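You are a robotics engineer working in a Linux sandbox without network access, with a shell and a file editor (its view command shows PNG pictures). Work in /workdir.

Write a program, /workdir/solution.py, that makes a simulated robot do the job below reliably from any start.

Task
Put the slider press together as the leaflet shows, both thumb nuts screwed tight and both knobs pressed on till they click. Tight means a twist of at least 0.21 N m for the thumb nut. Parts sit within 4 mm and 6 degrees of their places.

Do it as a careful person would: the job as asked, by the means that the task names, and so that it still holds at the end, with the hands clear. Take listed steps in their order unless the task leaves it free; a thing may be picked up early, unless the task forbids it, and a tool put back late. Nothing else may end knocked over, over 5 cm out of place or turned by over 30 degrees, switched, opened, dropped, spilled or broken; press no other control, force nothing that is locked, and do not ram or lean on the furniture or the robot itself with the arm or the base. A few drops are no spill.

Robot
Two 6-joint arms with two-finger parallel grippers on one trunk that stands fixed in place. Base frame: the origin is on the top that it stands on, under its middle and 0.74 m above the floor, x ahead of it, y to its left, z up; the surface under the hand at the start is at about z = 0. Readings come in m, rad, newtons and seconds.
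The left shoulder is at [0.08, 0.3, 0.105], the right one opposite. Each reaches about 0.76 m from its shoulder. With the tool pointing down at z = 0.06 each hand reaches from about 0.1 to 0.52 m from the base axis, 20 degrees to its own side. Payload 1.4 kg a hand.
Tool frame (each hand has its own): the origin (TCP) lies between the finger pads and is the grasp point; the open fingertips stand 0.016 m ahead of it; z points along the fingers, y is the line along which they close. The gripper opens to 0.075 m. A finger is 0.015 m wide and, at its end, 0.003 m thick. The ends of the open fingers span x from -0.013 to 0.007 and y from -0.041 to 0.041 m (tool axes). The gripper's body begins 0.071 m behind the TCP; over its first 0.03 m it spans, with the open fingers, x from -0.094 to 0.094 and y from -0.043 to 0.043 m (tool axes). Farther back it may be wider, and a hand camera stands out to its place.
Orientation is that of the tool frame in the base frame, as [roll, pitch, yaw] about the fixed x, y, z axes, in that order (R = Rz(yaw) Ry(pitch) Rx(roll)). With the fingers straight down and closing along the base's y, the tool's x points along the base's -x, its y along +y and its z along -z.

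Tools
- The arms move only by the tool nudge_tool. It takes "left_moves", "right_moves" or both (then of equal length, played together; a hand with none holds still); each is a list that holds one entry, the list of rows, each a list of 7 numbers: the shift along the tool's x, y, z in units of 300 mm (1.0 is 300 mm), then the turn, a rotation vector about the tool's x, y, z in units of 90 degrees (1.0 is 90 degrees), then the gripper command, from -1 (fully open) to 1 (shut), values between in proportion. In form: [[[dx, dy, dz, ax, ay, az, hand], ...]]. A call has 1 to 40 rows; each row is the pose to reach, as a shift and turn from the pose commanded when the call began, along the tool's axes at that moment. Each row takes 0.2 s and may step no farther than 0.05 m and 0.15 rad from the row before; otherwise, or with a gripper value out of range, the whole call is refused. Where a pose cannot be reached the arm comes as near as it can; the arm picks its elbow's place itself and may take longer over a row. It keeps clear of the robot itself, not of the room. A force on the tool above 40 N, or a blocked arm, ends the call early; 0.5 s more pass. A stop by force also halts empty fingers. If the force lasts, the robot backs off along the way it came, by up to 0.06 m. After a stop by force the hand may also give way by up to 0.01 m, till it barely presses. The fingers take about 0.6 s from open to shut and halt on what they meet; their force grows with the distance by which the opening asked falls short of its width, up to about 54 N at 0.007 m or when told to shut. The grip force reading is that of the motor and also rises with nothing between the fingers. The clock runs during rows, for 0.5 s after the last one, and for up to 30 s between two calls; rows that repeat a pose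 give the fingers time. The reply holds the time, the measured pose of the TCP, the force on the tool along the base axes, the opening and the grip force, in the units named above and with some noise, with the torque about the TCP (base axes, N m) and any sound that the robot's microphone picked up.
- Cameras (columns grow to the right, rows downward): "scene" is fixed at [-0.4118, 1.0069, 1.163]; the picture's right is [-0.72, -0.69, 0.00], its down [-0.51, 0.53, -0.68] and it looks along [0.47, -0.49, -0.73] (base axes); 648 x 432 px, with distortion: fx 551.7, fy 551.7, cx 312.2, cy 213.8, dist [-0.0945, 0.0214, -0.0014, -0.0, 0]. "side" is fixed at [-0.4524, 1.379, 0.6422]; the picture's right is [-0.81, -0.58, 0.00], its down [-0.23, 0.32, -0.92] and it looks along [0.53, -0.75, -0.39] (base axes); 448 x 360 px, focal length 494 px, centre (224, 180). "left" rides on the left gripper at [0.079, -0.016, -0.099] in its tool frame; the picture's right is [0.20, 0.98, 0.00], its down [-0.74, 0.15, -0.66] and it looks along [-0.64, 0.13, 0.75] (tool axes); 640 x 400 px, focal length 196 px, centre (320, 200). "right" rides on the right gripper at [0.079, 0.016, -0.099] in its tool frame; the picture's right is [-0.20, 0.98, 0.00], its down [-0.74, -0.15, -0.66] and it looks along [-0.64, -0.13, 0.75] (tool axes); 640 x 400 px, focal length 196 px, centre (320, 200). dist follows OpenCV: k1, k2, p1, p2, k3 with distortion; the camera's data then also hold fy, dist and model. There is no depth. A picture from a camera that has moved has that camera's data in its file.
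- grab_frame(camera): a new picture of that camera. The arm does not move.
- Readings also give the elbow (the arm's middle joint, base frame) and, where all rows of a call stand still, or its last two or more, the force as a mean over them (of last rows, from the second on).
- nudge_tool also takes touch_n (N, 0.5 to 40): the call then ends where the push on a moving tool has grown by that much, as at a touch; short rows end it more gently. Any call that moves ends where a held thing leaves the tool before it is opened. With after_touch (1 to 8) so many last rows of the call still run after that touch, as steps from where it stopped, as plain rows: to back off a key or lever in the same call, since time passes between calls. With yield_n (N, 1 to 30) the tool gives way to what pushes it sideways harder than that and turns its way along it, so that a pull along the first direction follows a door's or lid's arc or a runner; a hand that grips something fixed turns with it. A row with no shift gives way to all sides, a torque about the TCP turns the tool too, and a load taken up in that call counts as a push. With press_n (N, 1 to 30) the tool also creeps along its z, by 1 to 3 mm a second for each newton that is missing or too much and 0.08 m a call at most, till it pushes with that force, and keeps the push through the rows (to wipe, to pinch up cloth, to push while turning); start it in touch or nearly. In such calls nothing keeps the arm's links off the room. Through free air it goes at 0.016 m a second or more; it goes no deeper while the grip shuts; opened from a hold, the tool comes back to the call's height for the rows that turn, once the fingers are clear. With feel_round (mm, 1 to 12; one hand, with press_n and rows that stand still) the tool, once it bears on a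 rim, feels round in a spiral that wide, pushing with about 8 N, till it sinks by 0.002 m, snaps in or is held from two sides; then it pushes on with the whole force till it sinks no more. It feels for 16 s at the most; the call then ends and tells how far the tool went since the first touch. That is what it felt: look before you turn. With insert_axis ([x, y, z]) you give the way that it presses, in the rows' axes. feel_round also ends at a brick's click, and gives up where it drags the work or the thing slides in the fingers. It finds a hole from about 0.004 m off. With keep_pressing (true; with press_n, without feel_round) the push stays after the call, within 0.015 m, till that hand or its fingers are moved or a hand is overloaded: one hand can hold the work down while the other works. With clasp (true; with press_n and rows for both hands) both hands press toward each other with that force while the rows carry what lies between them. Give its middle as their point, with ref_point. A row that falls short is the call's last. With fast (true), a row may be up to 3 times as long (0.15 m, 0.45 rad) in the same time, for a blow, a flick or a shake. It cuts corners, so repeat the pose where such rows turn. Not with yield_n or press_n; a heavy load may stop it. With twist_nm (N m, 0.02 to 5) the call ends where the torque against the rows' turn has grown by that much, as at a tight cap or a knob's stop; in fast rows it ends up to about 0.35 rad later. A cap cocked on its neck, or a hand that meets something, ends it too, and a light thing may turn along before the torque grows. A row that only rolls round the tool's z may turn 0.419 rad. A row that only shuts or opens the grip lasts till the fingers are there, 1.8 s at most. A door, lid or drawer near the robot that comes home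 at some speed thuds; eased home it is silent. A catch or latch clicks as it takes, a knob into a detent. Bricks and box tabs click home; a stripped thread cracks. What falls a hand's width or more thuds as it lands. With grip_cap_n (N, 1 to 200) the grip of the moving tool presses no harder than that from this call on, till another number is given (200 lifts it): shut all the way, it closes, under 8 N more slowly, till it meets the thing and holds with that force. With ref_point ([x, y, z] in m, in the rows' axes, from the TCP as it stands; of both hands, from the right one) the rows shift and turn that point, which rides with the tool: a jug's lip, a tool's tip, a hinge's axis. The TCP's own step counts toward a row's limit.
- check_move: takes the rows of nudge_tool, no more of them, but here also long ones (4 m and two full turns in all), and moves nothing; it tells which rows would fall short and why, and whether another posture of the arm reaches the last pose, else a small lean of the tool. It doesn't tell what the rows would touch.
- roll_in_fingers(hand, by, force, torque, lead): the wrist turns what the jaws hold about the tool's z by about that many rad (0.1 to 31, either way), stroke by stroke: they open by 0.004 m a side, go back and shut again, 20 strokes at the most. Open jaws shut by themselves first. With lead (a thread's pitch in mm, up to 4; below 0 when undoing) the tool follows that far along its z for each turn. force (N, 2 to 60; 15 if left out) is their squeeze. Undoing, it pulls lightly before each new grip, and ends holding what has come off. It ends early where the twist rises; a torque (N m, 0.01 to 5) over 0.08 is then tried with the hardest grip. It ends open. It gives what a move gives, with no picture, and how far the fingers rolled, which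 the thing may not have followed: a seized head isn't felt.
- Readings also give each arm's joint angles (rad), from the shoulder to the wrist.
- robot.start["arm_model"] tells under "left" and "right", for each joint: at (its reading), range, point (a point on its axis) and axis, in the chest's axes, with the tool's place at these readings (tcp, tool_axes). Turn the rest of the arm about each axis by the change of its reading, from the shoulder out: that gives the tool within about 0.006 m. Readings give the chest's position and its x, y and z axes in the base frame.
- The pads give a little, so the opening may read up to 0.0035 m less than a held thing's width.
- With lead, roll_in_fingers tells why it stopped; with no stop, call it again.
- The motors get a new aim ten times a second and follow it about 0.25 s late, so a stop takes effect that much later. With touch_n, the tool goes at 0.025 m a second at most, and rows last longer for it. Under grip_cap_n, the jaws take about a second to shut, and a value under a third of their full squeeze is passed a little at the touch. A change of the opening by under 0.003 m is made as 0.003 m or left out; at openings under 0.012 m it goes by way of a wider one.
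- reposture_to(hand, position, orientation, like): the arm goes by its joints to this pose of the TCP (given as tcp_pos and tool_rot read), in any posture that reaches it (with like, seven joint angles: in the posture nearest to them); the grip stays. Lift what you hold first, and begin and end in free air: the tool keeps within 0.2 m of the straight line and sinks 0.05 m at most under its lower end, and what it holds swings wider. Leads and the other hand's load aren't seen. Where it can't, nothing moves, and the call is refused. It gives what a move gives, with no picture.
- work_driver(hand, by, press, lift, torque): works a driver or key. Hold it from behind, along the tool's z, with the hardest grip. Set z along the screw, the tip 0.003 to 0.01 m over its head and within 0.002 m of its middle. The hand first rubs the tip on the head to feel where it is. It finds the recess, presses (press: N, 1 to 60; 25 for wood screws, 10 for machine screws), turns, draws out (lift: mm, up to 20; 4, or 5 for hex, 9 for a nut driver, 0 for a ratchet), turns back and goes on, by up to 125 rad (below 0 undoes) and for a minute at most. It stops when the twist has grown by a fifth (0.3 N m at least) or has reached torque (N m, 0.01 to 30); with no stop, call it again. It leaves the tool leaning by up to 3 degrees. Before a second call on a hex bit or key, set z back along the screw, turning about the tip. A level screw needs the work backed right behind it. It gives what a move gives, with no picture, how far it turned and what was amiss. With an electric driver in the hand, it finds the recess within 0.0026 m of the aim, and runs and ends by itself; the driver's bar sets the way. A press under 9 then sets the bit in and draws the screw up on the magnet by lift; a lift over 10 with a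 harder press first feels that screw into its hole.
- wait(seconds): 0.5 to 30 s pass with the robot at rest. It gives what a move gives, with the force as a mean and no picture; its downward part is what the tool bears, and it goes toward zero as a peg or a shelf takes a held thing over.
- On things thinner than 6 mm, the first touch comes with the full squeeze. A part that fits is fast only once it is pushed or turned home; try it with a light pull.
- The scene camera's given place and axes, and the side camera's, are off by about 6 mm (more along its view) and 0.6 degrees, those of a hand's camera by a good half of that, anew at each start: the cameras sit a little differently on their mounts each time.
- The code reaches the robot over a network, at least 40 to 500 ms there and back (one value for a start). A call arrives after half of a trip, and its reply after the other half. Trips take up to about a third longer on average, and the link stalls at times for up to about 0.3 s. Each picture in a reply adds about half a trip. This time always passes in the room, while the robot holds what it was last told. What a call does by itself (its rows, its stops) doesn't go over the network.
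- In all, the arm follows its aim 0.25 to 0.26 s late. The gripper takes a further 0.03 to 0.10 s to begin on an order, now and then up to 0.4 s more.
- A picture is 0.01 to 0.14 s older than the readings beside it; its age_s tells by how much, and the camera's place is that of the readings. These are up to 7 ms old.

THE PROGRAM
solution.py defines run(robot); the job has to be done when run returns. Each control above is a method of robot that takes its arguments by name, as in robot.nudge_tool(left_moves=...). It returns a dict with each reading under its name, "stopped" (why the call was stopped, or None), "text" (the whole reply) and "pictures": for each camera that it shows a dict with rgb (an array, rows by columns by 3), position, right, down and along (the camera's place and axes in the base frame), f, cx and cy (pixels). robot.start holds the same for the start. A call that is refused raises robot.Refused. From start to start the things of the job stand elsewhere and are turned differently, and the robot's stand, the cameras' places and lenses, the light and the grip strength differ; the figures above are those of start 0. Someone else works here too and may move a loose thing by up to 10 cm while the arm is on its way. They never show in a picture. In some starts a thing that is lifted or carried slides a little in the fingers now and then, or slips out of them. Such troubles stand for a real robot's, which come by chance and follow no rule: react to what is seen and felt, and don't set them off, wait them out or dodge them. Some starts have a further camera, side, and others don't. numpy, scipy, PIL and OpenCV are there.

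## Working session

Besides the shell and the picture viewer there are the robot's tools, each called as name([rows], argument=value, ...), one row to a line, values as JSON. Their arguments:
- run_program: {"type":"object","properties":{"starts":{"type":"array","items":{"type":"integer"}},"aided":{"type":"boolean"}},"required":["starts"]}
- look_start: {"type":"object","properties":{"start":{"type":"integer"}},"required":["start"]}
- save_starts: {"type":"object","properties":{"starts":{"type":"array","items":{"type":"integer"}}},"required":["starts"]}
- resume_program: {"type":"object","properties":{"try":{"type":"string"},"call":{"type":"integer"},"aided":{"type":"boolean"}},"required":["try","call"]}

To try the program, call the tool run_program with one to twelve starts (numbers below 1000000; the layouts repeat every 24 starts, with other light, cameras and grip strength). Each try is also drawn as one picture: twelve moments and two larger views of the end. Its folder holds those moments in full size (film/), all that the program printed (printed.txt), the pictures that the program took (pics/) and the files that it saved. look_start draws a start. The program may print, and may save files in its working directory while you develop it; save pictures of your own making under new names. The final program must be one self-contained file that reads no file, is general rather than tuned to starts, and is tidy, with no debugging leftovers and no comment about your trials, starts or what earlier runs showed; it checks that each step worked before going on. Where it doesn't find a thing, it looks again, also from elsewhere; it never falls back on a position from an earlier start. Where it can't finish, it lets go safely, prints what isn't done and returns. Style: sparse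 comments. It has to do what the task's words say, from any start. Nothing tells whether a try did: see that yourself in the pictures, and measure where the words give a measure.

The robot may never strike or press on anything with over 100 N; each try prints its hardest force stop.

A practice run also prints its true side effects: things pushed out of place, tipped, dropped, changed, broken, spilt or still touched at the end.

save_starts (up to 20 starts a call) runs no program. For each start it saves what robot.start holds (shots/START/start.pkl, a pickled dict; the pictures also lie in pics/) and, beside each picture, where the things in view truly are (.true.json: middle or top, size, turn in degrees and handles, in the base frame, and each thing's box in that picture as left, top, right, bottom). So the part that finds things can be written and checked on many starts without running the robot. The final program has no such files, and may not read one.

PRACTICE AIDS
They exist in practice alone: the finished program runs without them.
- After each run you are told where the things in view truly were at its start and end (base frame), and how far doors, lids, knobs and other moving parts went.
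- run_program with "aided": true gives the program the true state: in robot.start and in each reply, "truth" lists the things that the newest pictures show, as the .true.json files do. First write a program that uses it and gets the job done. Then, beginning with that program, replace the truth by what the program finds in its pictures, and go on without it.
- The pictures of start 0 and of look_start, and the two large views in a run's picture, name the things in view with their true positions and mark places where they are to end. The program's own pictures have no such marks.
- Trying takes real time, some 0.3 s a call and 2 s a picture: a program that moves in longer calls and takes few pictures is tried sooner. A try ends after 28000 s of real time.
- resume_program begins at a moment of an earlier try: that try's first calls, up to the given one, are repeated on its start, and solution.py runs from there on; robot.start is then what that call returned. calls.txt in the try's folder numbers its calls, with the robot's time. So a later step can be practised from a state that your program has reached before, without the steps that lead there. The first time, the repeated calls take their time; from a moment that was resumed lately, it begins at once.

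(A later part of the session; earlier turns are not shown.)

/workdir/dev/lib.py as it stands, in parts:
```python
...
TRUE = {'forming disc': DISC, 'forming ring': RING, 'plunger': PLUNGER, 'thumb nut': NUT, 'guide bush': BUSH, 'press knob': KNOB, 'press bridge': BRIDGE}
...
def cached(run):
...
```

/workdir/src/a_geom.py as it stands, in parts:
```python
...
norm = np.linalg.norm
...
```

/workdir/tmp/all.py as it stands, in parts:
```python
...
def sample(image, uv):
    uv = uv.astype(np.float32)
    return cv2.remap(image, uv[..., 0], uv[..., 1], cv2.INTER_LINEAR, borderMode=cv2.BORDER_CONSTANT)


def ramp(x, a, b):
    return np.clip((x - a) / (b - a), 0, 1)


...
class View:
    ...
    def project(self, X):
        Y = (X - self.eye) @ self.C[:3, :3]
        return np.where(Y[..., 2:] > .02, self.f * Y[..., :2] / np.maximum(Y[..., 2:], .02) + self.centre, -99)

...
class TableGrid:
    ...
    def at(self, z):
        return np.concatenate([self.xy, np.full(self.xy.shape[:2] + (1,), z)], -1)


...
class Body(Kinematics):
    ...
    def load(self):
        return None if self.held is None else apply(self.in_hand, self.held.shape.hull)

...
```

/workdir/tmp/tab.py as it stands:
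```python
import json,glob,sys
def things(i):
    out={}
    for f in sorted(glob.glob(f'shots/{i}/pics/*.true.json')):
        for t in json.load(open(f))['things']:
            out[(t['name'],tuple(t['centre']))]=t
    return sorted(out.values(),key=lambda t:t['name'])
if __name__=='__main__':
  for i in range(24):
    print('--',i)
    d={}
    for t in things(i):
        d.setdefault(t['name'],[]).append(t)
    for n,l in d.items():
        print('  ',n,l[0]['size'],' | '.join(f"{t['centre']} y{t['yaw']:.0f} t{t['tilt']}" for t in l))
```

```bash
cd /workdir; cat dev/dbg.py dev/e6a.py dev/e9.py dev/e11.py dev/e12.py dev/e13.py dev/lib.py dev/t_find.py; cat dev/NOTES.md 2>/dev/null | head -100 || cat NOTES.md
```

```text
import pickle, time, traceback
np.set_printoptions(precision=2, suppress=True, linewidth=200)
TRUE = {'forming disc': DISC, 'forming ring': RING, 'plunger': PLUNGER, 'thumb nut': NUT, 'guide bush': BUSH, 'press knob': KNOB, 'press bridge': BRIDGE}
LOG = dict(calls=[], looks=[], fits=[])
class Spy:
    def __init__(s, robot):
        s.r, s.start, s.Refused, s.n, s.truth, s.all = robot, robot.start, robot.Refused, 0, [], []
        s.note(robot.start)
    def note(s, r):
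        if r.get('truth'): s.truth = r['truth']; s.all += r['truth']
    def __getattr__(s, name):
        def call(**kw):
            r = getattr(s.r, name)(**kw); s.n += 1; s.note(r)
            LOG['calls'].append((name, kw, {k: v for k, v in r.items() if k != 'pictures'}))
            extra = {k: v for k, v in r.items() if v is not None and k not in s.start and k not in ('truth', 'taken') and 'allow a turn' not in k and 'mean force' not in k}
            if extra or r.get('stopped'): print('   call', s.n, name, r.get('stopped'), extra)
            return r
        return call
_look, _play, _fit = Arm.look, Arm.play, fit
def look(s):
    v = _look(s); v.n = s.robot.n; v.truth = s.robot.truth
    LOG['looks'].append(dict(n=v.n, arm=s.name, j=v.j, swung=v.swung, width=v.width, f=v.f, centre=v.centre, truth=v.truth, in_hand=s.in_hand if s.held else None,
        held=s.held.shape.name if s.held else None, error=s.error.copy(), seat=s.camera_seat.copy(), things=[(t.shape.name, t.T.copy(), t is s.held) for t in s.world.things]))
    return v
def play(s, path, *a, **k):
    r = _play(s, path, *a, **k); LOG.setdefault('plays', []).append((s.robot.n, s.name, s.aim.copy(), s.j.copy(), s.reply[s.name + '_ft_force'], s.reply[s.name + '_torque'], s.held is not None)); return r
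def fit(things, views, *a, **k):
    before = [t.T.copy() for t in things]; r = _fit(things, views, *a, **k)
    if len(views) <= 2: LOG['fits'].append(dict(n=[v.n for v in views], C=[v.C.copy() for v in views], things=[(t.shape.name, b, t.T.copy()) for t, b in zip(things, before)]))
    return r
Arm.look, Arm.play = look, play
def mm(A, B):
    x = motion(A, B); return np.r_[x[:3] * 1e3, np.degrees(x[3:])].round(1)
def gauge(job, truth):
    B = [t for t in truth if t['name'] == 'press base'][-1]
    return job.base @ inv(pose(about(2, deg(B['yaw'] + 90)), [*B['centre'][:2], 0]))
def truth_parts(job, robot):
    G = gauge(job, robot.all); tr = list({(t['name'], *np.round(t['centre'], 2)): t for t in robot.all}.values())
    for t in tr:
        if t['name'] == 'leaflet':
            job.world.fixed.append(Thing(LEAFLET, G @ pose(about(2, deg(t['yaw'] + 90)), [*t['centre'][:2], 0]) @ pose(about(1, -LEAFLET_SLOPE), [-.107, 0, 0]) @ pose(p=[.162, 0, -.1])))
        if t['name'] not in TRUE: continue
        sh = TRUE[t['name']]; c = apply(G, t['centre'])
        if any(p.shape is sh and norm(p.middle - c) < .015 for p in job.world.parts): continue
        views = sorted([v for v in job.views if v.sees(c[None])[0]], key=lambda v: norm(v.eye - c))[:6]; best = (-1, None)
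        for az in (np.arange(12) * np.pi / 6 if t['tilt'] % 180 else [0]):
            R = rot(deg(t['tilt']) * np.array([np.cos(az), np.sin(az), 0])) @ about(2, deg(t['yaw'] + 90))
            p = Thing(sh, pose(R, c) @ pose(p=[0, 0, -sh.height / 2])); a = .1 if t['tilt'] % 180 else 1e-4
            fit([p], views, pose(p=c), [.003, .003, .002 if t['tilt'] % 180 else .0003, a, a, .03], (4, 3, 2))
            best = max(best, (agreement(p, views), p), key=lambda b: b[0])
        job.world.parts.append(best[1]); print(sh.name, c, 't', t['tilt'], 'off', 1e3 * (best[1].middle - c), round(np.degrees(angle_between(best[1].axis, UP))), 'agree', round(best[0], 2), len(views))
def true_in_base(robot, shape, near=None):
    B = [t for t in robot.all if t['name'] == 'press base'][-1]
    I = inv(pose(about(2, deg(B['yaw'] + 90)), [*B['centre'][:2], 0]))
    return [(apply(I, t['centre']) * 1e3, t['tilt']) for t in robot.truth if TRUE.get(t['name']) is shape and norm(apply(I, t['centre'])[:2]) < .13], B['centre'], B['yaw']
def save():
    pickle.dump(LOG, open('log.pkl', 'wb'))
SH = {v.name: v for v in list(globals().values()) if isinstance(v, (Round, Block))}
def mark(job, robot, tag):
    W = job.world; pack = lambda ts: [(t.shape.name, t.T.copy(), t.fitted) for t in ts]
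    LOG.setdefault('states', {})[robot.n] = dict(base=job.base.copy(), fixed=pack(W.fixed), press=pack(W.press), parts=pack(W.parts), truth=robot.all[-60:],
        arms=[dict(error=a.error.copy(), camera_seat=a.camera_seat.copy(), aim=a.aim.copy(), swung=a.swung, opening=a.opening, in_hand=a.in_hand) for a in job.arms],
        held=[W.parts.index(a.held) if a.held else None for a in job.arms])
    print('# state', robot.n, tag)
def restore(job, robot, run, n):
    import glob
    st = pickle.load(open(glob.glob(f'/workdir/runs/{run}*/log.pkl')[0], 'rb'))['states'][n]; W = job.world
    def unpack(l):
        out = [Thing(SH[a], T) for a, T, _ in l]
        for t, x in zip(out, l): t.fitted = x[2]
        return out
    job.base, W.fixed, W.press, W.parts = st['base'], unpack(st['fixed']), unpack(st['press']), unpack(st['parts']); robot.all = st['truth'] + robot.all; robot.n = n
    for a, d, h in zip(job.arms, st['arms'], st['held']):
        a.__dict__.update(d); a.held = None if h is None else W.parts[h]
        if np.abs(a.aim - a.j).max() > .05: print('stale aim', a.name, a.aim, a.j); a.aim = a.j.copy()
def resumed(robot):
    if 'arm_model' not in robot.start or 'left' not in robot.start.get('pictures', {}) or 'right' not in robot.start['pictures']:
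        s0 = pickle.load(open('/workdir/shots/0/start.pkl', 'rb')); robot.start = {**s0, **robot.start, 'pictures': s0['pictures']}
    return robot
def wrench(arm): return np.array(arm.reply[arm.name + '_ft_force']), np.array(arm.reply[arm.name + '_torque'])
def install(job, robot, shape, side):
    y, seat, entry = PLACES[shape]
    local = pose(p=[0, side * y, seat]); best = (np.inf,)
    for part in job.world.parts:
        if part.shape is shape and not part.fitted:
            for arm in job.arms:
                a = grasp_costs(arm, part, part.T); b = grasp_costs(arm, part, job.base @ local, entry - seat + .012, .008)
                c = a.min(1) + 2 * b.min(1); h = c.argmin()
                if c[h] < best[0]: best = (c[h], part, arm, h, a[h].argmin(), b[h].argmin())
    if np.isinf(best[0]): raise Trouble('no plan ' + shape.name)
    _, part, arm, h, s0, s1 = best; G = GRASPS[shape]
    print('==', shape.name, side, arm.name, 'cost', round(best[0], 2), 'pitch', np.degrees(G.pitch[h]), 'h', G.height[h], 'n', robot.n)
    T0 = part.T.copy(); job.pick(arm, part, h, s0); print(' width', arm.width, 'vs plan', mm(inv(G.poses[h, s0]), arm.in_hand))
    H0 = arm.in_hand; job.measure_held(arm, arm.look()); print(' in hand', mm(H0, arm.in_hand))
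    local = local @ pose(about(2, G.spins[s1] - G.spins[s0]))
    def goal(B, z): return arm.reach(shifted(B @ local, (z - seat) * UP) @ inv(arm.in_hand))
    j = goal(job.base, entry + .01); arm.travel(j); arm.settle(j)
    for z in (entry + .004,):
        v = arm.look(); H0 = arm.in_hand; job.measure_held(arm, v); B = job.measure_press(v)
        print(' n', v.n, 'in hand', mm(H0, arm.in_hand), 'press', mm(job.base, B), 'mine', 1e3 * apply(inv(B), part.middle), 'true', true_in_base(robot, shape))
        j = goal(B, z); arm.glide(j); arm.settle(j, .0005, .7)
    if shape is BRIDGE:
        j = goal(B, .133); arm.glide(j, .003); arm.settle(j, .0005, .7); entry = .129
        v = arm.look(); H0 = arm.in_hand; job.measure_held(arm, v); B = job.measure_press(v)
        print(' n', v.n, 'in hand', mm(H0, arm.in_hand), 'press', mm(job.base, B), 'mine', mm(B @ local, part.T), 'true', true_in_base(robot, shape))
        j = goal(B, .133); arm.settle(j, .0005, .7)
    n = int((entry + .004 - seat + .003) / .001)
    path = np.array([goal(B, z) + .5 * SHAKE * (-1) ** k * (k < n - 1) for k, z in enumerate(np.linspace(entry + .004, seat - .003, n))])
    arm.play(path)
    v = arm.look(); H0 = arm.in_hand; job.measure_held(arm, v); B = job.measure_press(v)
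    print(' down n', v.n, 'in hand', mm(H0, arm.in_hand), 'mine', 1e3 * apply(inv(B), part.middle), 'true', true_in_base(robot, shape), wrench(arm))
    arm.aim_was = arm.aim; arm.play([goal(B, max(seat, apply(inv(B), part.T[:3, 3])[2]))])
    arm.set_grip(G.width[h] + .008); arm.held = None; part.T = job.base @ local; part.fitted = True
    arm.play(arm.line(.04 * UP)); v = arm.look(); print(' left n', v.n, true_in_base(robot, shape))
    return arm, part
def tr(robot, name):
    robot.grab_frame(camera='scene') if not [t for t in robot.truth if t['name'] == name] else 0
    return [(t['centre'], t['yaw'], t['tilt']) for t in robot.truth if t['name'] in (name, 'press base') and t['centre'][2] > .05]
def run(robot):
    robot = Spy(resumed(robot)); job = Job(robot)
    try:
        restore(job, robot, '014', 238)
        [p for p in job.world.parts if p.shape is BRIDGE][0].T = job.base @ pose(p=[0, 0, .103])
        arm = job.arms[1]; part = max([p for p in job.world.parts if p.shape is NUT], key=lambda p: p.middle[0]); G = GRASPS[NUT]
        local = pose(p=[0, -POST_Y, .115]); a = grasp_costs(arm, part, part.T); b = grasp_costs(arm, part, job.base @ local, .024, .008)
        for h in range(len(b)):
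            if 0 and G.height[h] < .01: print(round(np.degrees(G.pitch[h])), ''.join('#' if x else '.' for x in np.isfinite(b[h])), a[h].min().round(2))
        h = np.argmax(np.isfinite(b).sum(1) * np.isfinite(a).any(1) - 10 * np.abs(G.pitch) - G.cost * 50); ok = np.isfinite(b[h]); N = len(ok)
        runs = [next(k for k in range(N + 1) if k == N or not ok[(s - k) % N]) for s in range(N)]; s1 = int(np.argmax(runs)); span = deg(10) * (runs[s1] - 1)
        s0 = a[h].argmin(); print('pitch', np.degrees(G.pitch[h]), 'span', np.degrees(span))
        arm.in_hand = inv(G.poses[h, s0]); B = job.base; st = pickle.load(open('/workdir/runs/015_start25/log.pkl', 'rb'))
        arm.in_hand = st['states'][262]['arms'][1]['in_hand']; B = job.base @ inv(job.base); arm.aim = st['plays'][-1][2]; part.T = job.base @ local; robot.n = 293
        N0 = arm.tool_pose(arm.aim) @ arm.in_hand; z = 0; turns = np.linspace(0, span, 2 + int(span / .12))
        def goal(z, t): return arm.reach(shifted(N0, z * UP) @ pose(about(2, -t)) @ inv(arm.in_hand))
        for i in range(24):
            cut = arm.play([goal(z - .00125 * t / 6.28, t) for t in turns], 0, twist_nm=.3); z -= .00125 * span / 6.28
            got = -motion(N0, arm.T @ arm.in_hand)[5]
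            print(i, robot.n, 'turn', round(np.degrees(got)), 'z', round(1e3 * (arm.T @ arm.in_hand)[2, 3], 1), *wrench(arm), arm.look().n if i % 3 == 2 or cut else '', tr(robot, 'thumb nut')[0] if i % 3 == 2 or cut else '')
            if cut:
                mark(job, robot, 'seated'); print(arm.reply['text'][-400:])
                for k in range(1, 4):
                    arm.play([goal(z, got + .04 * k)] * 3); arm.look()
                    print('  more', k, round(np.degrees(-motion(N0, arm.T @ arm.in_hand)[5]), 1), 1e3 * (arm.aim - arm.j), *wrench(arm), arm.reply.get('right_mean force'), tr(robot, 'thumb nut')[0])
                break
            arm.set_grip(.038); arm.play([goal(z, t) for t in turns[::-1]]); arm.set_grip(0)
    except Exception: traceback.print_exc(file=__import__('sys').stdout)
    save()
def tr(robot, name):
    return [(t['centre'], t['yaw'], t['tilt']) for t in robot.truth if t['name'] in (name, 'press base', 'plunger') and t['centre'][2] > .05]
def bring(job, robot, shape, side, name, depth):
    y, seat, entry = PLACES[shape]; local = pose(p=[0, side * y, seat]); best = (np.inf,)
    for part in job.world.parts:
        if part.shape is shape and not part.fitted:
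            for arm in job.arms:
                a = grasp_costs(arm, part, part.T); b = grasp_costs(arm, part, job.base @ local, entry - seat + .012, .008)
                c = a.min(1) + 2 * b.min(1); h = c.argmin()
                if c[h] < best[0]: best = (c[h], part, arm, h, a[h].argmin(), b[h].argmin())
    _, part, arm, h, s0, s1 = best; G = GRASPS[shape]
    print('==', shape.name, side, arm.name, 'cost', round(best[0], 2), 'pitch', np.degrees(G.pitch[h]), 'h', G.height[h], 'n', robot.n)
    job.pick(arm, part, h, s0); H0 = arm.in_hand; job.measure_held(arm, arm.look()); print(' width', arm.width, 'in hand', mm(H0, arm.in_hand))
    local = local @ pose(about(2, G.spins[s1] - G.spins[s0]))
    def goal(B, z): return arm.reach(shifted(B @ local, (z - seat) * UP) @ inv(arm.in_hand))
    j = goal(job.base, entry + .01); arm.travel(j); arm.settle(j)
    v = arm.look(); H0 = arm.in_hand; job.measure_held(arm, v); B = job.measure_press(v)
    print(' n', v.n, 'in hand', mm(H0, arm.in_hand), 'press', mm(job.base, B), 'mine', 1e3 * apply(inv(B), part.middle), tr(robot, name))
    j = goal(B, entry + .004); arm.glide(j); arm.settle(j, .0005, .7); mark(job, robot, 'above'); z = entry + .004
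    for z1 in depth:
        n = int((z - z1) / .001); arm.play([goal(B, z) + .5 * SHAKE * (-1) ** k * (k < n - 1) for k, z in enumerate(np.linspace(z, z1, n))]); z = z1
        v = arm.look(); print(' down', z1, v.n, 'mine', 1e3 * apply(inv(B), part.T[:3, 3]), tr(robot, name), *wrench(arm))
    arm.play([goal(B, apply(inv(B), part.T[:3, 3])[2])]); arm.set_grip(G.width[h] + .008); arm.held = None; part.T = job.base @ local; part.fitted = True
    arm.play(arm.line(.03 * UP)); v = arm.look(); print(' left n', v.n, tr(robot, name)); mark(job, robot, 'left')
def run(robot):
    robot = Spy(resumed(robot)); job = Job(robot)
    try:
        restore(job, robot, '016', 364); arm = job.arms[1]; arm.set_grip(.038); arm.play(arm.line(.03 * UP))
        bring(job, robot, BUSH, 1, 'guide bush', (.135, .122, .116, .11))
        bring(job, robot, KNOB, 1, 'press knob', (.139, .134, .129, .124, .118, .11))
    except Exception: traceback.print_exc(file=__import__('sys').stdout)
    save()
STIFF = np.array([80., 80, 80, 10, 10, 10])
def tr(robot, name):
    return [(t['centre'], t['tilt']) for t in robot.truth if t['name'] in name and t['centre'][2] > .1]
def loaded(arm, j, p, force):
    T, P, A = chain(j)
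    return j - force * jacobian(P, A, apply(T, p))[2] / STIFF
def shove(job, robot, arm, part, B, local, forces, name):
    for F in forces:
        z = apply(inv(B), part.T[:3, 3])[2]
        j = arm.reach(B @ pose(local[:3, :3], [*local[:2, 3], z]) @ inv(arm.in_hand))
        aim = loaded(arm, j, arm.in_hand[:3, 3], F)
        cut = arm.play(np.vstack([arm.between(arm.aim, aim, .003), aim, aim])); r = arm.reply
        v = arm.look()
        print(' F', F, v.n, 'mine', mm(B @ pose(local[:3, :3], [*local[:2, 3], 0]), part.T), tr(robot, name), *wrench(arm), (1e3 * (arm.aim - arm.j)).round(0), [l for l in r['text'].split('\n') if l.split(':')[0] not in robot.start and 'allow a' not in l])
    z = apply(inv(B), part.T[:3, 3])[2]; j = arm.reach(B @ pose(local[:3, :3], [*local[:2, 3], z]) @ inv(arm.in_hand)); arm.glide(j, .005)
    H0 = arm.in_hand; v = arm.look(); job.measure_held(arm, v); print(' after', v.n, mm(H0, arm.in_hand), tr(robot, name))
def run(robot):
    robot = Spy(resumed(robot)); job = Job(robot)
    try:
        restore(job, robot, '019', 396); arm = job.arms[0]
        part = [p for p in job.world.parts if p.shape is BUSH and p.fitted][0]; part.T[2, 3] = .113
        arm.in_hand = pose(p=-.0025 * arm.in_hand[:3, 2]) @ arm.in_hand; arm.in_hand = pose(p=arm.in_hand[:3, 2] * .005) @ arm.in_hand
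        arm.in_hand = arm.in_hand @ pose(p=-.005 * UP)
        j = arm.reach(part.T @ inv(arm.in_hand)); arm.glide(j); arm.settle(j, .001, .6); arm.set_grip(0); arm.held = part
        v = arm.look(); job.measure_held(arm, v); B = job.measure_press(v); local = inv(job.base) @ part.T; local = pose(about(2, np.arctan2(local[1, 0], local[0, 0])), [0, PAD_Y, 0])
        shove(job, robot, arm, part, B, local, (4, 8, 12, 16, 20, 25), ('guide bush',))
        arm.set_grip(.036); arm.held = None; arm.play(arm.line(.03 * UP)); v = arm.look(); print(' left', v.n, tr(robot, ('guide bush',))); mark(job, robot, 'bush home')
        shape = KNOB; y, seat, entry = PLACES[shape]; local = pose(p=[0, y, seat]); G = GRASPS[shape]
        part = max([p for p in job.world.parts if p.shape is KNOB], key=lambda p: -p.middle[0])
        a = grasp_costs(arm, part, part.T); b = grasp_costs(arm, part, job.base @ local, entry - seat + .012, .008)
        c = a.min(1) + b.min(1) + 99 * (G.pitch < deg(36)); h = c.argmin(); s0, s1 = a[h].argmin(), b[h].argmin(); print('pitch', np.degrees(G.pitch[h]), c[h])
        job.pick(arm, part, h, s0); job.measure_held(arm, arm.look()); local = local @ pose(about(2, G.spins[s1] - G.spins[s0]))
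        def goal(B, z): return arm.reach(shifted(B @ local, (z - seat) * UP) @ inv(arm.in_hand))
        j = goal(job.base, entry + .01); arm.travel(j); arm.settle(j); v = arm.look(); job.measure_held(arm, v); B = job.measure_press(v)
        j = goal(B, entry + .004); arm.glide(j); arm.settle(j, .0005, .7); mark(job, robot, 'above'); n = 16
        arm.play([goal(B, z) + .5 * SHAKE * (-1) ** k * (k < n - 1) for k, z in enumerate(np.linspace(entry + .004, .131, n))])
        shove(job, robot, arm, part, B, local, (4, 8, 12, 16, 20, 25, 30), ('press knob', 'guide bush'))
        arm.set_grip(.044); arm.held = None; arm.play(arm.line(.03 * UP)); v = arm.look(); print(' left', v.n, tr(robot, ('press knob', 'guide bush'))); mark(job, robot, 'knob')
    except Exception: traceback.print_exc(file=__import__('sys').stdout)
    save()
def run(robot):
    robot = Spy(robot); job = Job(robot)
    try: job.survey(); mark(job, robot, 'survey')
    except Exception: traceback.print_exc(file=__import__('sys').stdout)
    save()
import glob,pickle,sys,time,types
import numpy as np
np.set_printoptions(precision=2,suppress=True,linewidth=220)
src=''.join(open(f).read() for f in sorted(glob.glob('/workdir/src/[a-y]_*.py')))
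open('/workdir/tmp/all.py','w').write(src)
sys.path.insert(0,'/workdir/tmp')
import all as S
from all import *
from mont import mont
import os
if os.path.exists('/workdir/tmp/a.png'): os.remove('/workdir/tmp/a.png')
def load_old(run):
    D=pickle.load(open(f'/workdir/runs/{run}/log.pkl','rb'))
    arms=[Kinematics(D['start'],h) for h in('left','right')]; views=[]
    for l in D['log']:
        a=arms[l['hand']=='right']; a.read(l['r']); views.append(View(a,l['pic']))
    for a in arms:
        c=a.camera_seat.copy(); seat_camera(a,[v for v in views if v.arm is a]); print('seat',1e3*(a.camera_seat-c)[:3,3])
    return D,arms,views

SHAPES={v.name:v for v in vars(S).values() if isinstance(v,(Round,Block))}
START0=pickle.load(open('/workdir/shots/0/start.pkl','rb'))
class Run:
    def __init__(s,name):
        s.dir=glob.glob(f'/workdir/runs/{name}*')[0]; s.L=pickle.load(open(s.dir+'/log.pkl','rb')); s.looks={l['n']:l for l in s.L['looks']}
    def view(s,n,final=False):
        l=s.looks[n]; a=Kinematics(START0,l['arm']); k=[x for x in s.L['looks'] if x['arm']==l['arm']][-1] if final else l
        a.error=k['error'].copy(); a.camera_seat=k['seat']; a.j,a.swung,a.width=l['j'],l['swung'],l['width']
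        f=sorted([f for f in glob.glob(s.dir+'/pics/*.png') if '/000_' not in f],key=lambda f:int(f.split('/')[-1].split('_')[0]))[sorted(s.looks).index(n)-len(s.looks)]
        v=View(a,dict(rgb=np.ascontiguousarray(cv2.imread(f)[...,::-1]),f=l['f'],cx=l['centre'][0]+.5,cy=l['centre'][1]+.5)); v.n=n; return v
    def things(s,n): return [Thing(SHAPES[a],T) for a,T,_ in s.looks[n]['things'] if a in SHAPES]
    def fits(s,n): return [f for f in s.L['fits'] if n in f['n']]
def crop(v,c,h,things=(),size=420,step=.002,gamma=1,hide=True):
    d=norm(c-v.eye); z=(c-v.eye)/d; x=unit(np.cross(z,v.C[:3,1])); y=np.cross(z,x); q=np.linspace(-h,h,size)
    if np.abs(v.C[2,2])<.7 or v.eye[2]>0: x=unit(np.cross(z,UP)); y=np.cross(z,x)
    else: x=unit(np.cross(z,-UP)); y=np.cross(z,x)
    im=cv2.remap(v.raw,*v.project(c+q[None,:,None]*x+q[:,None,None]*y).astype(np.float32).transpose(2,0,1),cv2.INTER_CUBIC)
    im=(255*(im/255)**gamma).astype(np.uint8)
    for t in things:
        X,m=t.shape.outline(apply(inv(t.T),v.eye)); W=apply(t.T,X)
        if hide:
            ok=v.sees(W)
            for o in things:
                if o is not t: ok&=~o.hides(W,v.eye)
            W=W[ok]
        W=W-v.eye; W=W/(W@z)[:,None]*d
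        for a,b in np.c_[W@x,W@y]/h*(size-1)/2+(size-1)/2:
            if abs(a)<3e3 and abs(b)<3e3: cv2.circle(im,(int(round(a)),int(round(b))),1,(0,255,0),-1)
    cv2.putText(im,str(getattr(v,'n','')),(4,16),0,.55,(255,0,255),2)
    return im
def show_fit(R,n,k,h=None,c=None,**kw):
    v=R.view(n); f=R.fits(n)[k]; v.C=f['C'][f['n'].index(n)]; th=[Thing(SHAPES[a],T) for a,_,T in f['things']]
    return crop(v,th[0].middle if c is None else apply(th[0].T,c),h or 1.3*max(th[0].shape.radius,th[0].shape.height/2),th,**kw)
TRUE = {'forming disc': DISC, 'forming ring': RING, 'plunger': PLUNGER, 'thumb nut': NUT, 'guide bush': BUSH, 'press knob': KNOB, 'press bridge': BRIDGE}
def survey_data(run):
    """arms, marks, views, truth (in my frame) of a run's first survey"""
    d=glob.glob(f'/workdir/runs/{run}*')[0]; D=pickle.load(open(d+'/log.pkl','rb'))
    if 'log' in D:
        D,arms,views=load_old(d.split('/')[-1]); tr=[t for l in D['log'] for t in l['truth']]
        marks=find_landmarks(views); calibrate(arms,marks,views,(30,20,12,6,3,3))
    else:
        R=Run(run); ns=sorted(R.looks)[:26]; views=[R.view(n,True) for n in ns]; arms=[views[0].arm,views[-1].arm]
        for v in views: v.arm=arms[v.arm.name=='right']
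        tr=[t for n in ns for t in R.looks[n]['truth']]
        marks=find_landmarks(views); calibrate(arms,marks,views,(20,12,6,3,3))
    tr=list({(t['name'],*np.round(t['centre'],2)):t for t in tr}.values())
    B=[t for t in tr if t['name']=='press base'][0]; G=marks[0].T@inv(pose(about(2,deg(B['yaw']+90)),[*B['centre'][:2],0]))
    for t in tr: t['c']=apply(G,t['centre'])
    return arms,marks,views,tr
def cached(run):
    f=f'/workdir/tmp/sv_{run}.pkl'
    if not os.path.exists(f):
        x=survey_data(run)
        for v in x[2]: v.maps={}; v.rgb=None; v.free=v.free.astype(np.uint8)
        pickle.dump(x,open(f,'wb'))
    x=pickle.load(open(f,'rb'))
    for v in x[2]: v.rgb=cv2.GaussianBlur(v.raw.astype(np.float32),(0,0),.7); v.free=v.free.astype(np.float32)
    return x
from lib import *
def world_of(run):
    arms,marks,views,tr=cached(run); W=World(); W.arms=arms; W.fixed+=[Thing(FOOT_PLATE,a.foot) for a in arms]; base=marks[0].T
    W.press=[Thing(PLATE,shifted(base,BASE_BOTTOM*UP))]+[Thing(s,base@pose(p=[0,d*y,0])) for s,y in((POST,POST_Y),(PAD,PAD_Y)) for d in(-1,1)]
    W.fixed+=[Thing(Block('board',m.half,BOARD_TOP),m.T) for m in marks[1:]]
    L=find_leaflet(views); t=[t for t in tr if t['name']=='leaflet'][0]
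    d=motion(pose(about(2,deg(t['yaw']+90)),[*t['c'][:2],0])@pose(p=[-.107,0,0]),L.T@inv(TO_BODY)); W.fixed.append(L)
    return W,views,tr,d
def one(run):
    t0=time.time(); W,views,tr,d=world_of(run); t1=time.time()
    find_parts(views,W); miss=W.missing()
    out=f'{run[-2:]} leaf {(d[:2]*1e3).round()} {np.degrees(d[5]):.1f} t {t1-t0:.0f} {time.time()-t1:.0f} miss {[s.name for s in miss]} '
    for p in W.parts:
        t=min([t for t in tr if TRUE.get(t['name']) is p.shape],key=lambda t:norm(t['c']-p.middle)); sc=getattr(p,'score',0); tilt=np.degrees(angle_between(p.axis,UP))
        e=1e3*norm(t['c']-p.middle)
        if 0<sc<.85 or e>2.5 or abs(tilt-t['tilt'])>2.5: out+=f"{p.shape.name[-4:]} {sc:.2f} {e:.0f}"+(f" t{tilt:.0f}/{t['tilt']}" if tilt>1.5 or t['tilt'] else '')+'; '
    pickle.dump(([(p.shape.name,p.T) for p in W.parts]),open(f'/workdir/tmp/parts_{run}.pkl','wb'))
    return out
if __name__=='__main__':
    import multiprocessing as mp
    cv2.setNumThreads(1)
    runs=[d.split('/')[-1] for d in sorted(glob.glob('/workdir/runs/021*'))]+['007_start20','011']
    if sys.argv[1:]: runs=[r for r in runs if r[-2:] in sys.argv[1:]]
    with mp.Pool(2) as P:
        for o in P.imap(one,runs): print(o,flush=True)
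```

```bash
cd /workdir; ls; ls dev tmp runs | head -150; python3 tmp/tab.py | head -80
```

```text
dev
pics
runs
shots
solution.py
src
start0
tmp
dev:
armfit.py
ba.py
build.py
core0.py
crops.py
dbg.py
e1.py
e10.py
e11.py
e12.py
e13.py
e2.py
e3.py
e4.py
e5.py
e6.py
e6a.py
e7.py
e8.py
e9.py
lib.py
mont.py
t1.py
t2.py
t_cal.py
t_carve.py
t_dims.py
t_f0.py
t_f1.py
t_f2.py
t_feat.py
t_find.py
t_geo.py
t_kin.py
t_leaf.py
t_prof.py
v0.py

runs:
003_start2
004_start2
005_start12
005_start17
006_start20
007_start20
008_start12
008_start20
009_start20
010_start20
011_start1
012_start1
013_start1
014_start25
015_start25
016_start25
017_start25
018_start25
019_start25
020_start25
021_start48
021_start50
021_start51
021_start55
021_start57
021_start61
021_start62
021_start64
021_start65
021_start66
021_start69
021_start71

tmp:
V.pkl
all.py
b.png
f.py
feat.pkl
k.py
m0.png
m12.png
m18.png
m6.png
p.py
parts_007_start20.pkl
parts_011.pkl
parts_021_start48.pkl
parts_021_start50.pkl
parts_021_start51.pkl
parts_021_start55.pkl
parts_021_start57.pkl
parts_021_start61.pkl
parts_021_start62.pkl
parts_021_start64.pkl
parts_021_start65.pkl
parts_021_start66.pkl
parts_021_start69.pkl
parts_021_start71.pkl
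sv_005_start17.pkl
sv_007_start20.pkl
sv_011.pkl
sv_014.pkl
sv_021_start48.pkl
sv_021_start50.pkl
sv_021_start51.pkl
sv_021_start55.pkl
sv_021_start57.pkl
sv_021_start61.pkl
sv_021_start62.pkl
sv_021_start64.pkl
sv_021_start65.pkl
sv_021_start66.pkl
sv_021_start69.pkl
sv_021_start71.pkl
tab.py
v.py
-- 0
   blue board [0.27, 0.28, 0.008] [0.313, -0.108, 0.004] y-86 t0
   forming disc [0.051, 0.051, 0.012] [0.241, 0.324, 0.006] y-114 t0 | [0.216, 0.155, 0.006] y-54 t0
   forming ring [0.06, 0.06, 0.042] [0.384, 0.46, 0.029] y-108 t0 | [0.285, 0.783, 0.021] y-30 t0
   guide bush [0.028, 0.028, 0.022] [0.142, 0.517, 0.011] y95 t0 | [0.289, 0.446, 0.019] y27 t0
   leaflet [0.42, 0.193, 0.265] [0.658, 0.232, 0.133] y-86 t0
   plunger [0.051, 0.051, 0.106] [0.178, 0.038, 0.058] y89 t16 | [0.321, 0.01, 0.061] y113 t0
   press base [0.26, 0.13, 0.129] [0.358, 0.25, 0.065] y-90 t0
   press bridge [0.248, 0.036, 0.012] [0.512, 0.677, 0.014] y73 t0
   press knob [0.034, 0.034, 0.034] [0.472, 0.321, 0.017] y44 t0 | [0.122, -0.2, 0.017] y108 t180
   thumb nut [0.03, 0.03, 0.015] [0.286, -0.232, 0.016] y91 t0 | [0.413, -0.235, 0.016] y124 t0
-- 1
   blue board [0.27, 0.28, 0.008] [0.351, -0.207, 0.004] y-91 t0 | [0.291, 0.404, 0.004] y-88 t0
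   forming disc [0.051, 0.051, 0.012] [0.452, 0.172, 0.006] y-125 t0 | [0.161, 0.413, 0.014] y-78 t0
   forming ring [0.06, 0.06, 0.042] [0.176, 0.289, 0.029] y123 t0 | [0.451, 0.387, 0.026] y12 t10
   guide bush [0.028, 0.028, 0.022] [0.156, 0.485, 0.019] y-61 t0 | [0.342, 0.624, 0.011] y-125 t0
   plunger [0.051, 0.051, 0.106] [0.256, -0.227, 0.061] y-78 t0 | [0.517, -0.185, 0.057] y-42 t11
   press base [0.26, 0.13, 0.129] [0.308, 0.1, 0.065] y-90 t0
   press bridge [0.248, 0.036, 0.012] [0.366, 0.378, 0.014] y-84 t0
   press knob [0.034, 0.034, 0.034] [0.355, -0.098, 0.025] y99 t0 | [0.255, -0.084, 0.025] y-19 t0
   thumb nut [0.03, 0.03, 0.015] [0.049, -0.136, 0.008] y-83 t0 | [0.419, -0.077, 0.016] y116 t0
-- 2
   blue board [0.27, 0.28, 0.008] [0.388, 0.615, 0.004] y-90 t0 | [0.388, -0.015, 0.004] y-90 t0
   forming disc [0.051, 0.051, 0.012] [0.228, 0.226, 0.006] y-65 t0 | [0.22, 0.722, 0.006] y158 t0
   forming ring [0.06, 0.06, 0.042] [0.174, 0.373, 0.021] y81 t0 | [0.567, 0.619, 0.021] y81 t0
   guide bush [0.028, 0.028, 0.022] [0.368, 0.468, 0.012] y-164 t71 | [0.342, 0.609, 0.019] y39 t0
   plunger [0.051, 0.051, 0.106] [0.474, 0.085, 0.061] y-105 t0 | [0.554, 0.001, 0.057] y70 t11
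   press base [0.26, 0.13, 0.129] [0.358, 0.3, 0.065] y-90 t0
   press bridge [0.248, 0.036, 0.012] [0.493, 0.615, 0.014] y-90 t0
   press knob [0.034, 0.034, 0.034] [0.335, -0.084, 0.025] y75 t0 | [0.401, 0.147, 0.02] y-175 t122
   thumb nut [0.03, 0.03, 0.015] [0.099, 0.064, 0.008] y-174 t0 | [0.41, -0.081, 0.016] y-145 t0
-- 3
   blue board [0.27, 0.28, 0.008] [0.388, 0.265, 0.004] y-90 t0 | [0.397, -0.369, 0.004] y-90 t0
   forming disc [0.051, 0.051, 0.012] [0.506, 0.01, 0.006] y50 t0 | [0.63, 0.307, 0.006] y169 t0
   forming ring [0.06, 0.06, 0.042] [0.219, 0.064, 0.021] y-104 t0 | [0.266, 0.259, 0.029] y-68 t0
   guide bush [0.028, 0.028, 0.022] [0.45, 0.206, 0.019] y170 t0 | [0.469, 0.421, 0.012] y-171 t71
   plunger [0.051, 0.051, 0.106] [0.453, -0.355, 0.061] y-4 t0 | [0.595, -0.39, 0.053] y19 t0
   press base [0.26, 0.13, 0.129] [0.358, -0.05, 0.065] y-90 t0
   press bridge [0.248, 0.036, 0.012] [0.328, 0.487, 0.006] y9 t0
   press knob [0.034, 0.034, 0.034] [0.199, -0.382, 0.017] y162 t180 | [0.106, -0.115, 0.017] y57 t0
   thumb nut [0.03, 0.03, 0.015] [0.182, -0.168, 0.008] y-52 t0 | [0.161, -0.029, 0.008] y-16 t0
-- 4
   blue board [0.27, 0.28, 0.008] [0.388, 0.565, 0.004] y-90 t0 | [0.306, -0.083, 0.004] y-115 t0
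   forming disc [0.051, 0.051, 0.012] [0.478, 0.293, 0.006] y122 t0 | [0.146, 0.369, 0.006] y129 t0
   forming ring [0.06, 0.06, 0.042] [0.596, 0.586, 0.021] y-87 t0 | [0.446, 0.547, 0.029] y17 t0
   guide bush [0.028, 0.028, 0.022] [0.48, 0.479, 0.019] y-107 t0 | [0.411, 0.781, 0.011] y-67 t0
   plunger [0.051, 0.051, 0.106] [0.473, 0.191, 0.053] y14 t0 | [0.334, -0.196, 0.061] y-178 t0
   press base [0.26, 0.13, 0.129] [0.358, 0.25, 0.065] y-90 t0
   press bridge [0.248, 0.036, 0.012] [0.223, 0.545, 0.013] y-3 t3
   press knob [0.034, 0.034, 0.034] [0.423, -0.087, 0.025] y-137 t0 | [0.419, 0.067, 0.017] y153 t0
   thumb nut [0.03, 0.03, 0.015] [0.229, -0.168, 0.016] y-137 t0 | [0.606, -0.143, 0.008] y79 t0
-- 5
   blue board [0.27, 0.28, 0.008] [0.312, -0.284, 0.004] y-70 t0 | [0.388, 0.365, 0.004] y-90 t0
   forming disc [0.051, 0.051, 0.012] [0.17, 0.356, 0.006] y-95 t0 | [0.391, 0.472, 0.014] y-3 t0
   forming ring [0.06, 0.06, 0.042] [0.243, 0.492, 0.026] y-3 t10 | [0.279, 0.298, 0.029] y152 t0
   guide bush [0.028, 0.028, 0.022] [0.353, 0.306, 0.019] y94 t0 | [0.203, 0.136, 0.011] y38 t0
   plunger [0.051, 0.051, 0.106] [0.184, -0.192, 0.061] y57 t0 | [0.366, -0.211, 0.061] y3 t0
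   press base [0.26, 0.13, 0.129] [0.358, 0.05, 0.065] y-90 t0
   press bridge [0.248, 0.036, 0.012] [0.572, 0.346, 0.012] y-25 t3
   press knob [0.034, 0.034, 0.034] [0.34, -0.399, 0.025] y-94 t0 | [0.448, -0.366, 0.025] y-56 t0
   thumb nut [0.03, 0.03, 0.015] [0.515, -0.046, 0.008] y105 t0 | [0.224, -0.382, 0.016] y110 t0
-- 6
   blue board [0.27, 0.28, 0.008] [0.255, -0.028, 0.004] y-111 t0
   forming disc [0.051, 0.051, 0.012] [0.163, 0.267, 0.006] y173 t0 | [0.484, 0.234, 0.006] y-26 t0
   forming ring [0.06, 0.06, 0.042] [0.16, 0.382, 0.021] y-104 t0 | [0.27, 0.7, 0.029] y-127 t0
   guide bush [0.028, 0.028, 0.022] [0.158, 0.785, 0.011] y83 t0 | [0.268, 0.617, 0.019] y124 t0
   leaflet [0.42, 0.193, 0.265] [0.659, 0.314, 0.133] y-92 t0
   plunger [0.051, 0.051, 0.106] [0.277, 0.071, 0.061] y-162 t0 | [0.214, -0.112, 0.061] y-109 t0
   press base [0.26, 0.13, 0.129] [0.358, 0.3, 0.065] y-90 t0
   press bridge [0.248, 0.036, 0.012] [0.5, 0.718, 0.012] y-41 t3
   press knob [0.034, 0.034, 0.034] [0.232, -0.005, 0.025] y169 t0 | [0.509, 0.111, 0.017] y-173 t0
   thumb nut [0.03, 0.03, 0.015] [0.125, -0.025, 0.016] y22 t0 | [0.346, -0.054, 0.016] y-76 t0
-- 7
   blue board [0.27, 0.28, 0.008] [0.401, 0.176, 0.004] y-90 t0 | [0.306, -0.502, 0.004] y-105 t0
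   forming disc [0.051, 0.051, 0.012] [0.219, -0.016, 0.006] y105 t0 | [0.1, -0.023, 0.006] y99 t0
   forming ring [0.06, 0.06, 0.042] [0.201, 0.337, 0.021] y36 t0 | [0.147, 0.157, 0.021] y-111 t0
   guide bush [0.028, 0.028, 0.022] [0.478, 0.346, 0.011] y153 t0 | [0.493, -0.05, 0.011] y76 t0
   plunger [0.051, 0.051, 0.106] [0.29, -0.607, 0.061] y-9 t0 | [0.602, -0.487, 0.053] y26 t0
   press base [0.26, 0.13, 0.129] [0.358, -0.15, 0.065] y-90 t0
   press bridge [0.248, 0.036, 0.012] [0.594, 0.184, 0.011] y-39 t3Traceback (most recent call last):
  File "/workdir/tmp/tab.py", line 15, in <module>
    print('  ',n,l[0]['size'],' | '.join(f"{t['centre']} y{t['yaw']:.0f} t{t['tilt']}" for t in l))
    ~~~~~^^^^^^^^^^^^^^^^^^^^^^^^^^^^^^^^^^^^^^^^^^^^^^^^^^^^^^^^^^^^^^^^^^^^^^^^^^^^^^^^^^^^^^^^^^
BrokenPipeError: [Errno 32] Broken pipe
```

View /workdir/start0/pics/000_scene.png

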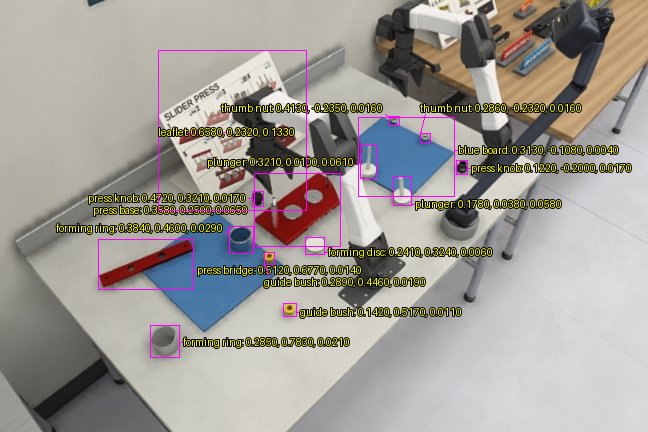

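```bash
cd /workdir/dev; cat mont.py; cat > t_mos.py <<'EOF'
from lib import *
def mosaic(views,step=.003,z=0.):
    g=TableGrid(step); X=g.at(z); tot=0; W=0
    for v in views:
        uv=v.project(X); w=sample(v.free,uv)*ramp(norm(X-v.eye,axis=-1),.7,.2)**4
        tot=tot+w[...,None]*sample(v.rgb,uv); W=W+w
    return g,(tot/np.maximum(W,1e-6)[...,None]).astype(np.uint8)
if __name__=='__main__':
    ims=[]
    for run in sys.argv[1:]:
        arms,marks,views,tr=cached(run); g,im=mosaic(views); im=np.ascontiguousarray(im[::-1,::-1])
        px=lambda p:(int(im.shape[1]-1-(p[1]+.9)/g.step),int(im.shape[0]-1-(p[0]+.1)/g.step))
        for t in tr:
            if t['name'] in TRUE: cv2.circle(im,px(t['c']),12,(0,255,0),1)
        for n,T in pickle.load(open(f'/workdir/tmp/parts_{run}.pkl','rb')): cv2.putText(im,n.split()[-1][:2],(px(T[:3,3])[0]+8,px(T[:3,3])[1]-8),0,.45,(255,0,255),1)
        cv2.putText(im,run[-2:],(4,16),0,.55,(255,0,255),2); ims.append(im)
    rows=[np.hstack(ims[k:k+2]) for k in range(0,len(ims),2)]
    cv2.imwrite('/workdir/tmp/a.png',np.vstack(rows)[...,::-1])
EOF
OMP_NUM_THREADS=1 python3 t_mos.py 021_start55 021_start66 021_start69 007_start20 021_start64 021_start48
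```

```text
import sys, cv2, numpy as np
def mont(ims, cols, out='/workdir/tmp/a.png', scale=1.):
    ims=[cv2.resize(i,None,fx=scale,fy=scale,interpolation=cv2.INTER_AREA if scale<1 else cv2.INTER_CUBIC) if scale!=1 else i for i in ims]
    h=max(i.shape[0] for i in ims); w=max(i.shape[1] for i in ims)
    M=np.zeros((h*((len(ims)+cols-1)//cols),w*cols,3),np.uint8)
    for k,i in enumerate(ims): M[k//cols*h:k//cols*h+i.shape[0],k%cols*w:k%cols*w+i.shape[1]]=i
    cv2.imwrite(out,M[...,::-1])
if __name__=='__main__':
    ims=[]
    for f in sys.argv[3:]:
        i=np.ascontiguousarray(cv2.imread(f)[...,::-1]); cv2.putText(i,f.split('/')[-1][:-4],(4,16),0,.55,(255,0,255),2); ims.append(i)
    mont(ims,int(sys.argv[1]),scale=float(sys.argv[2]))
```

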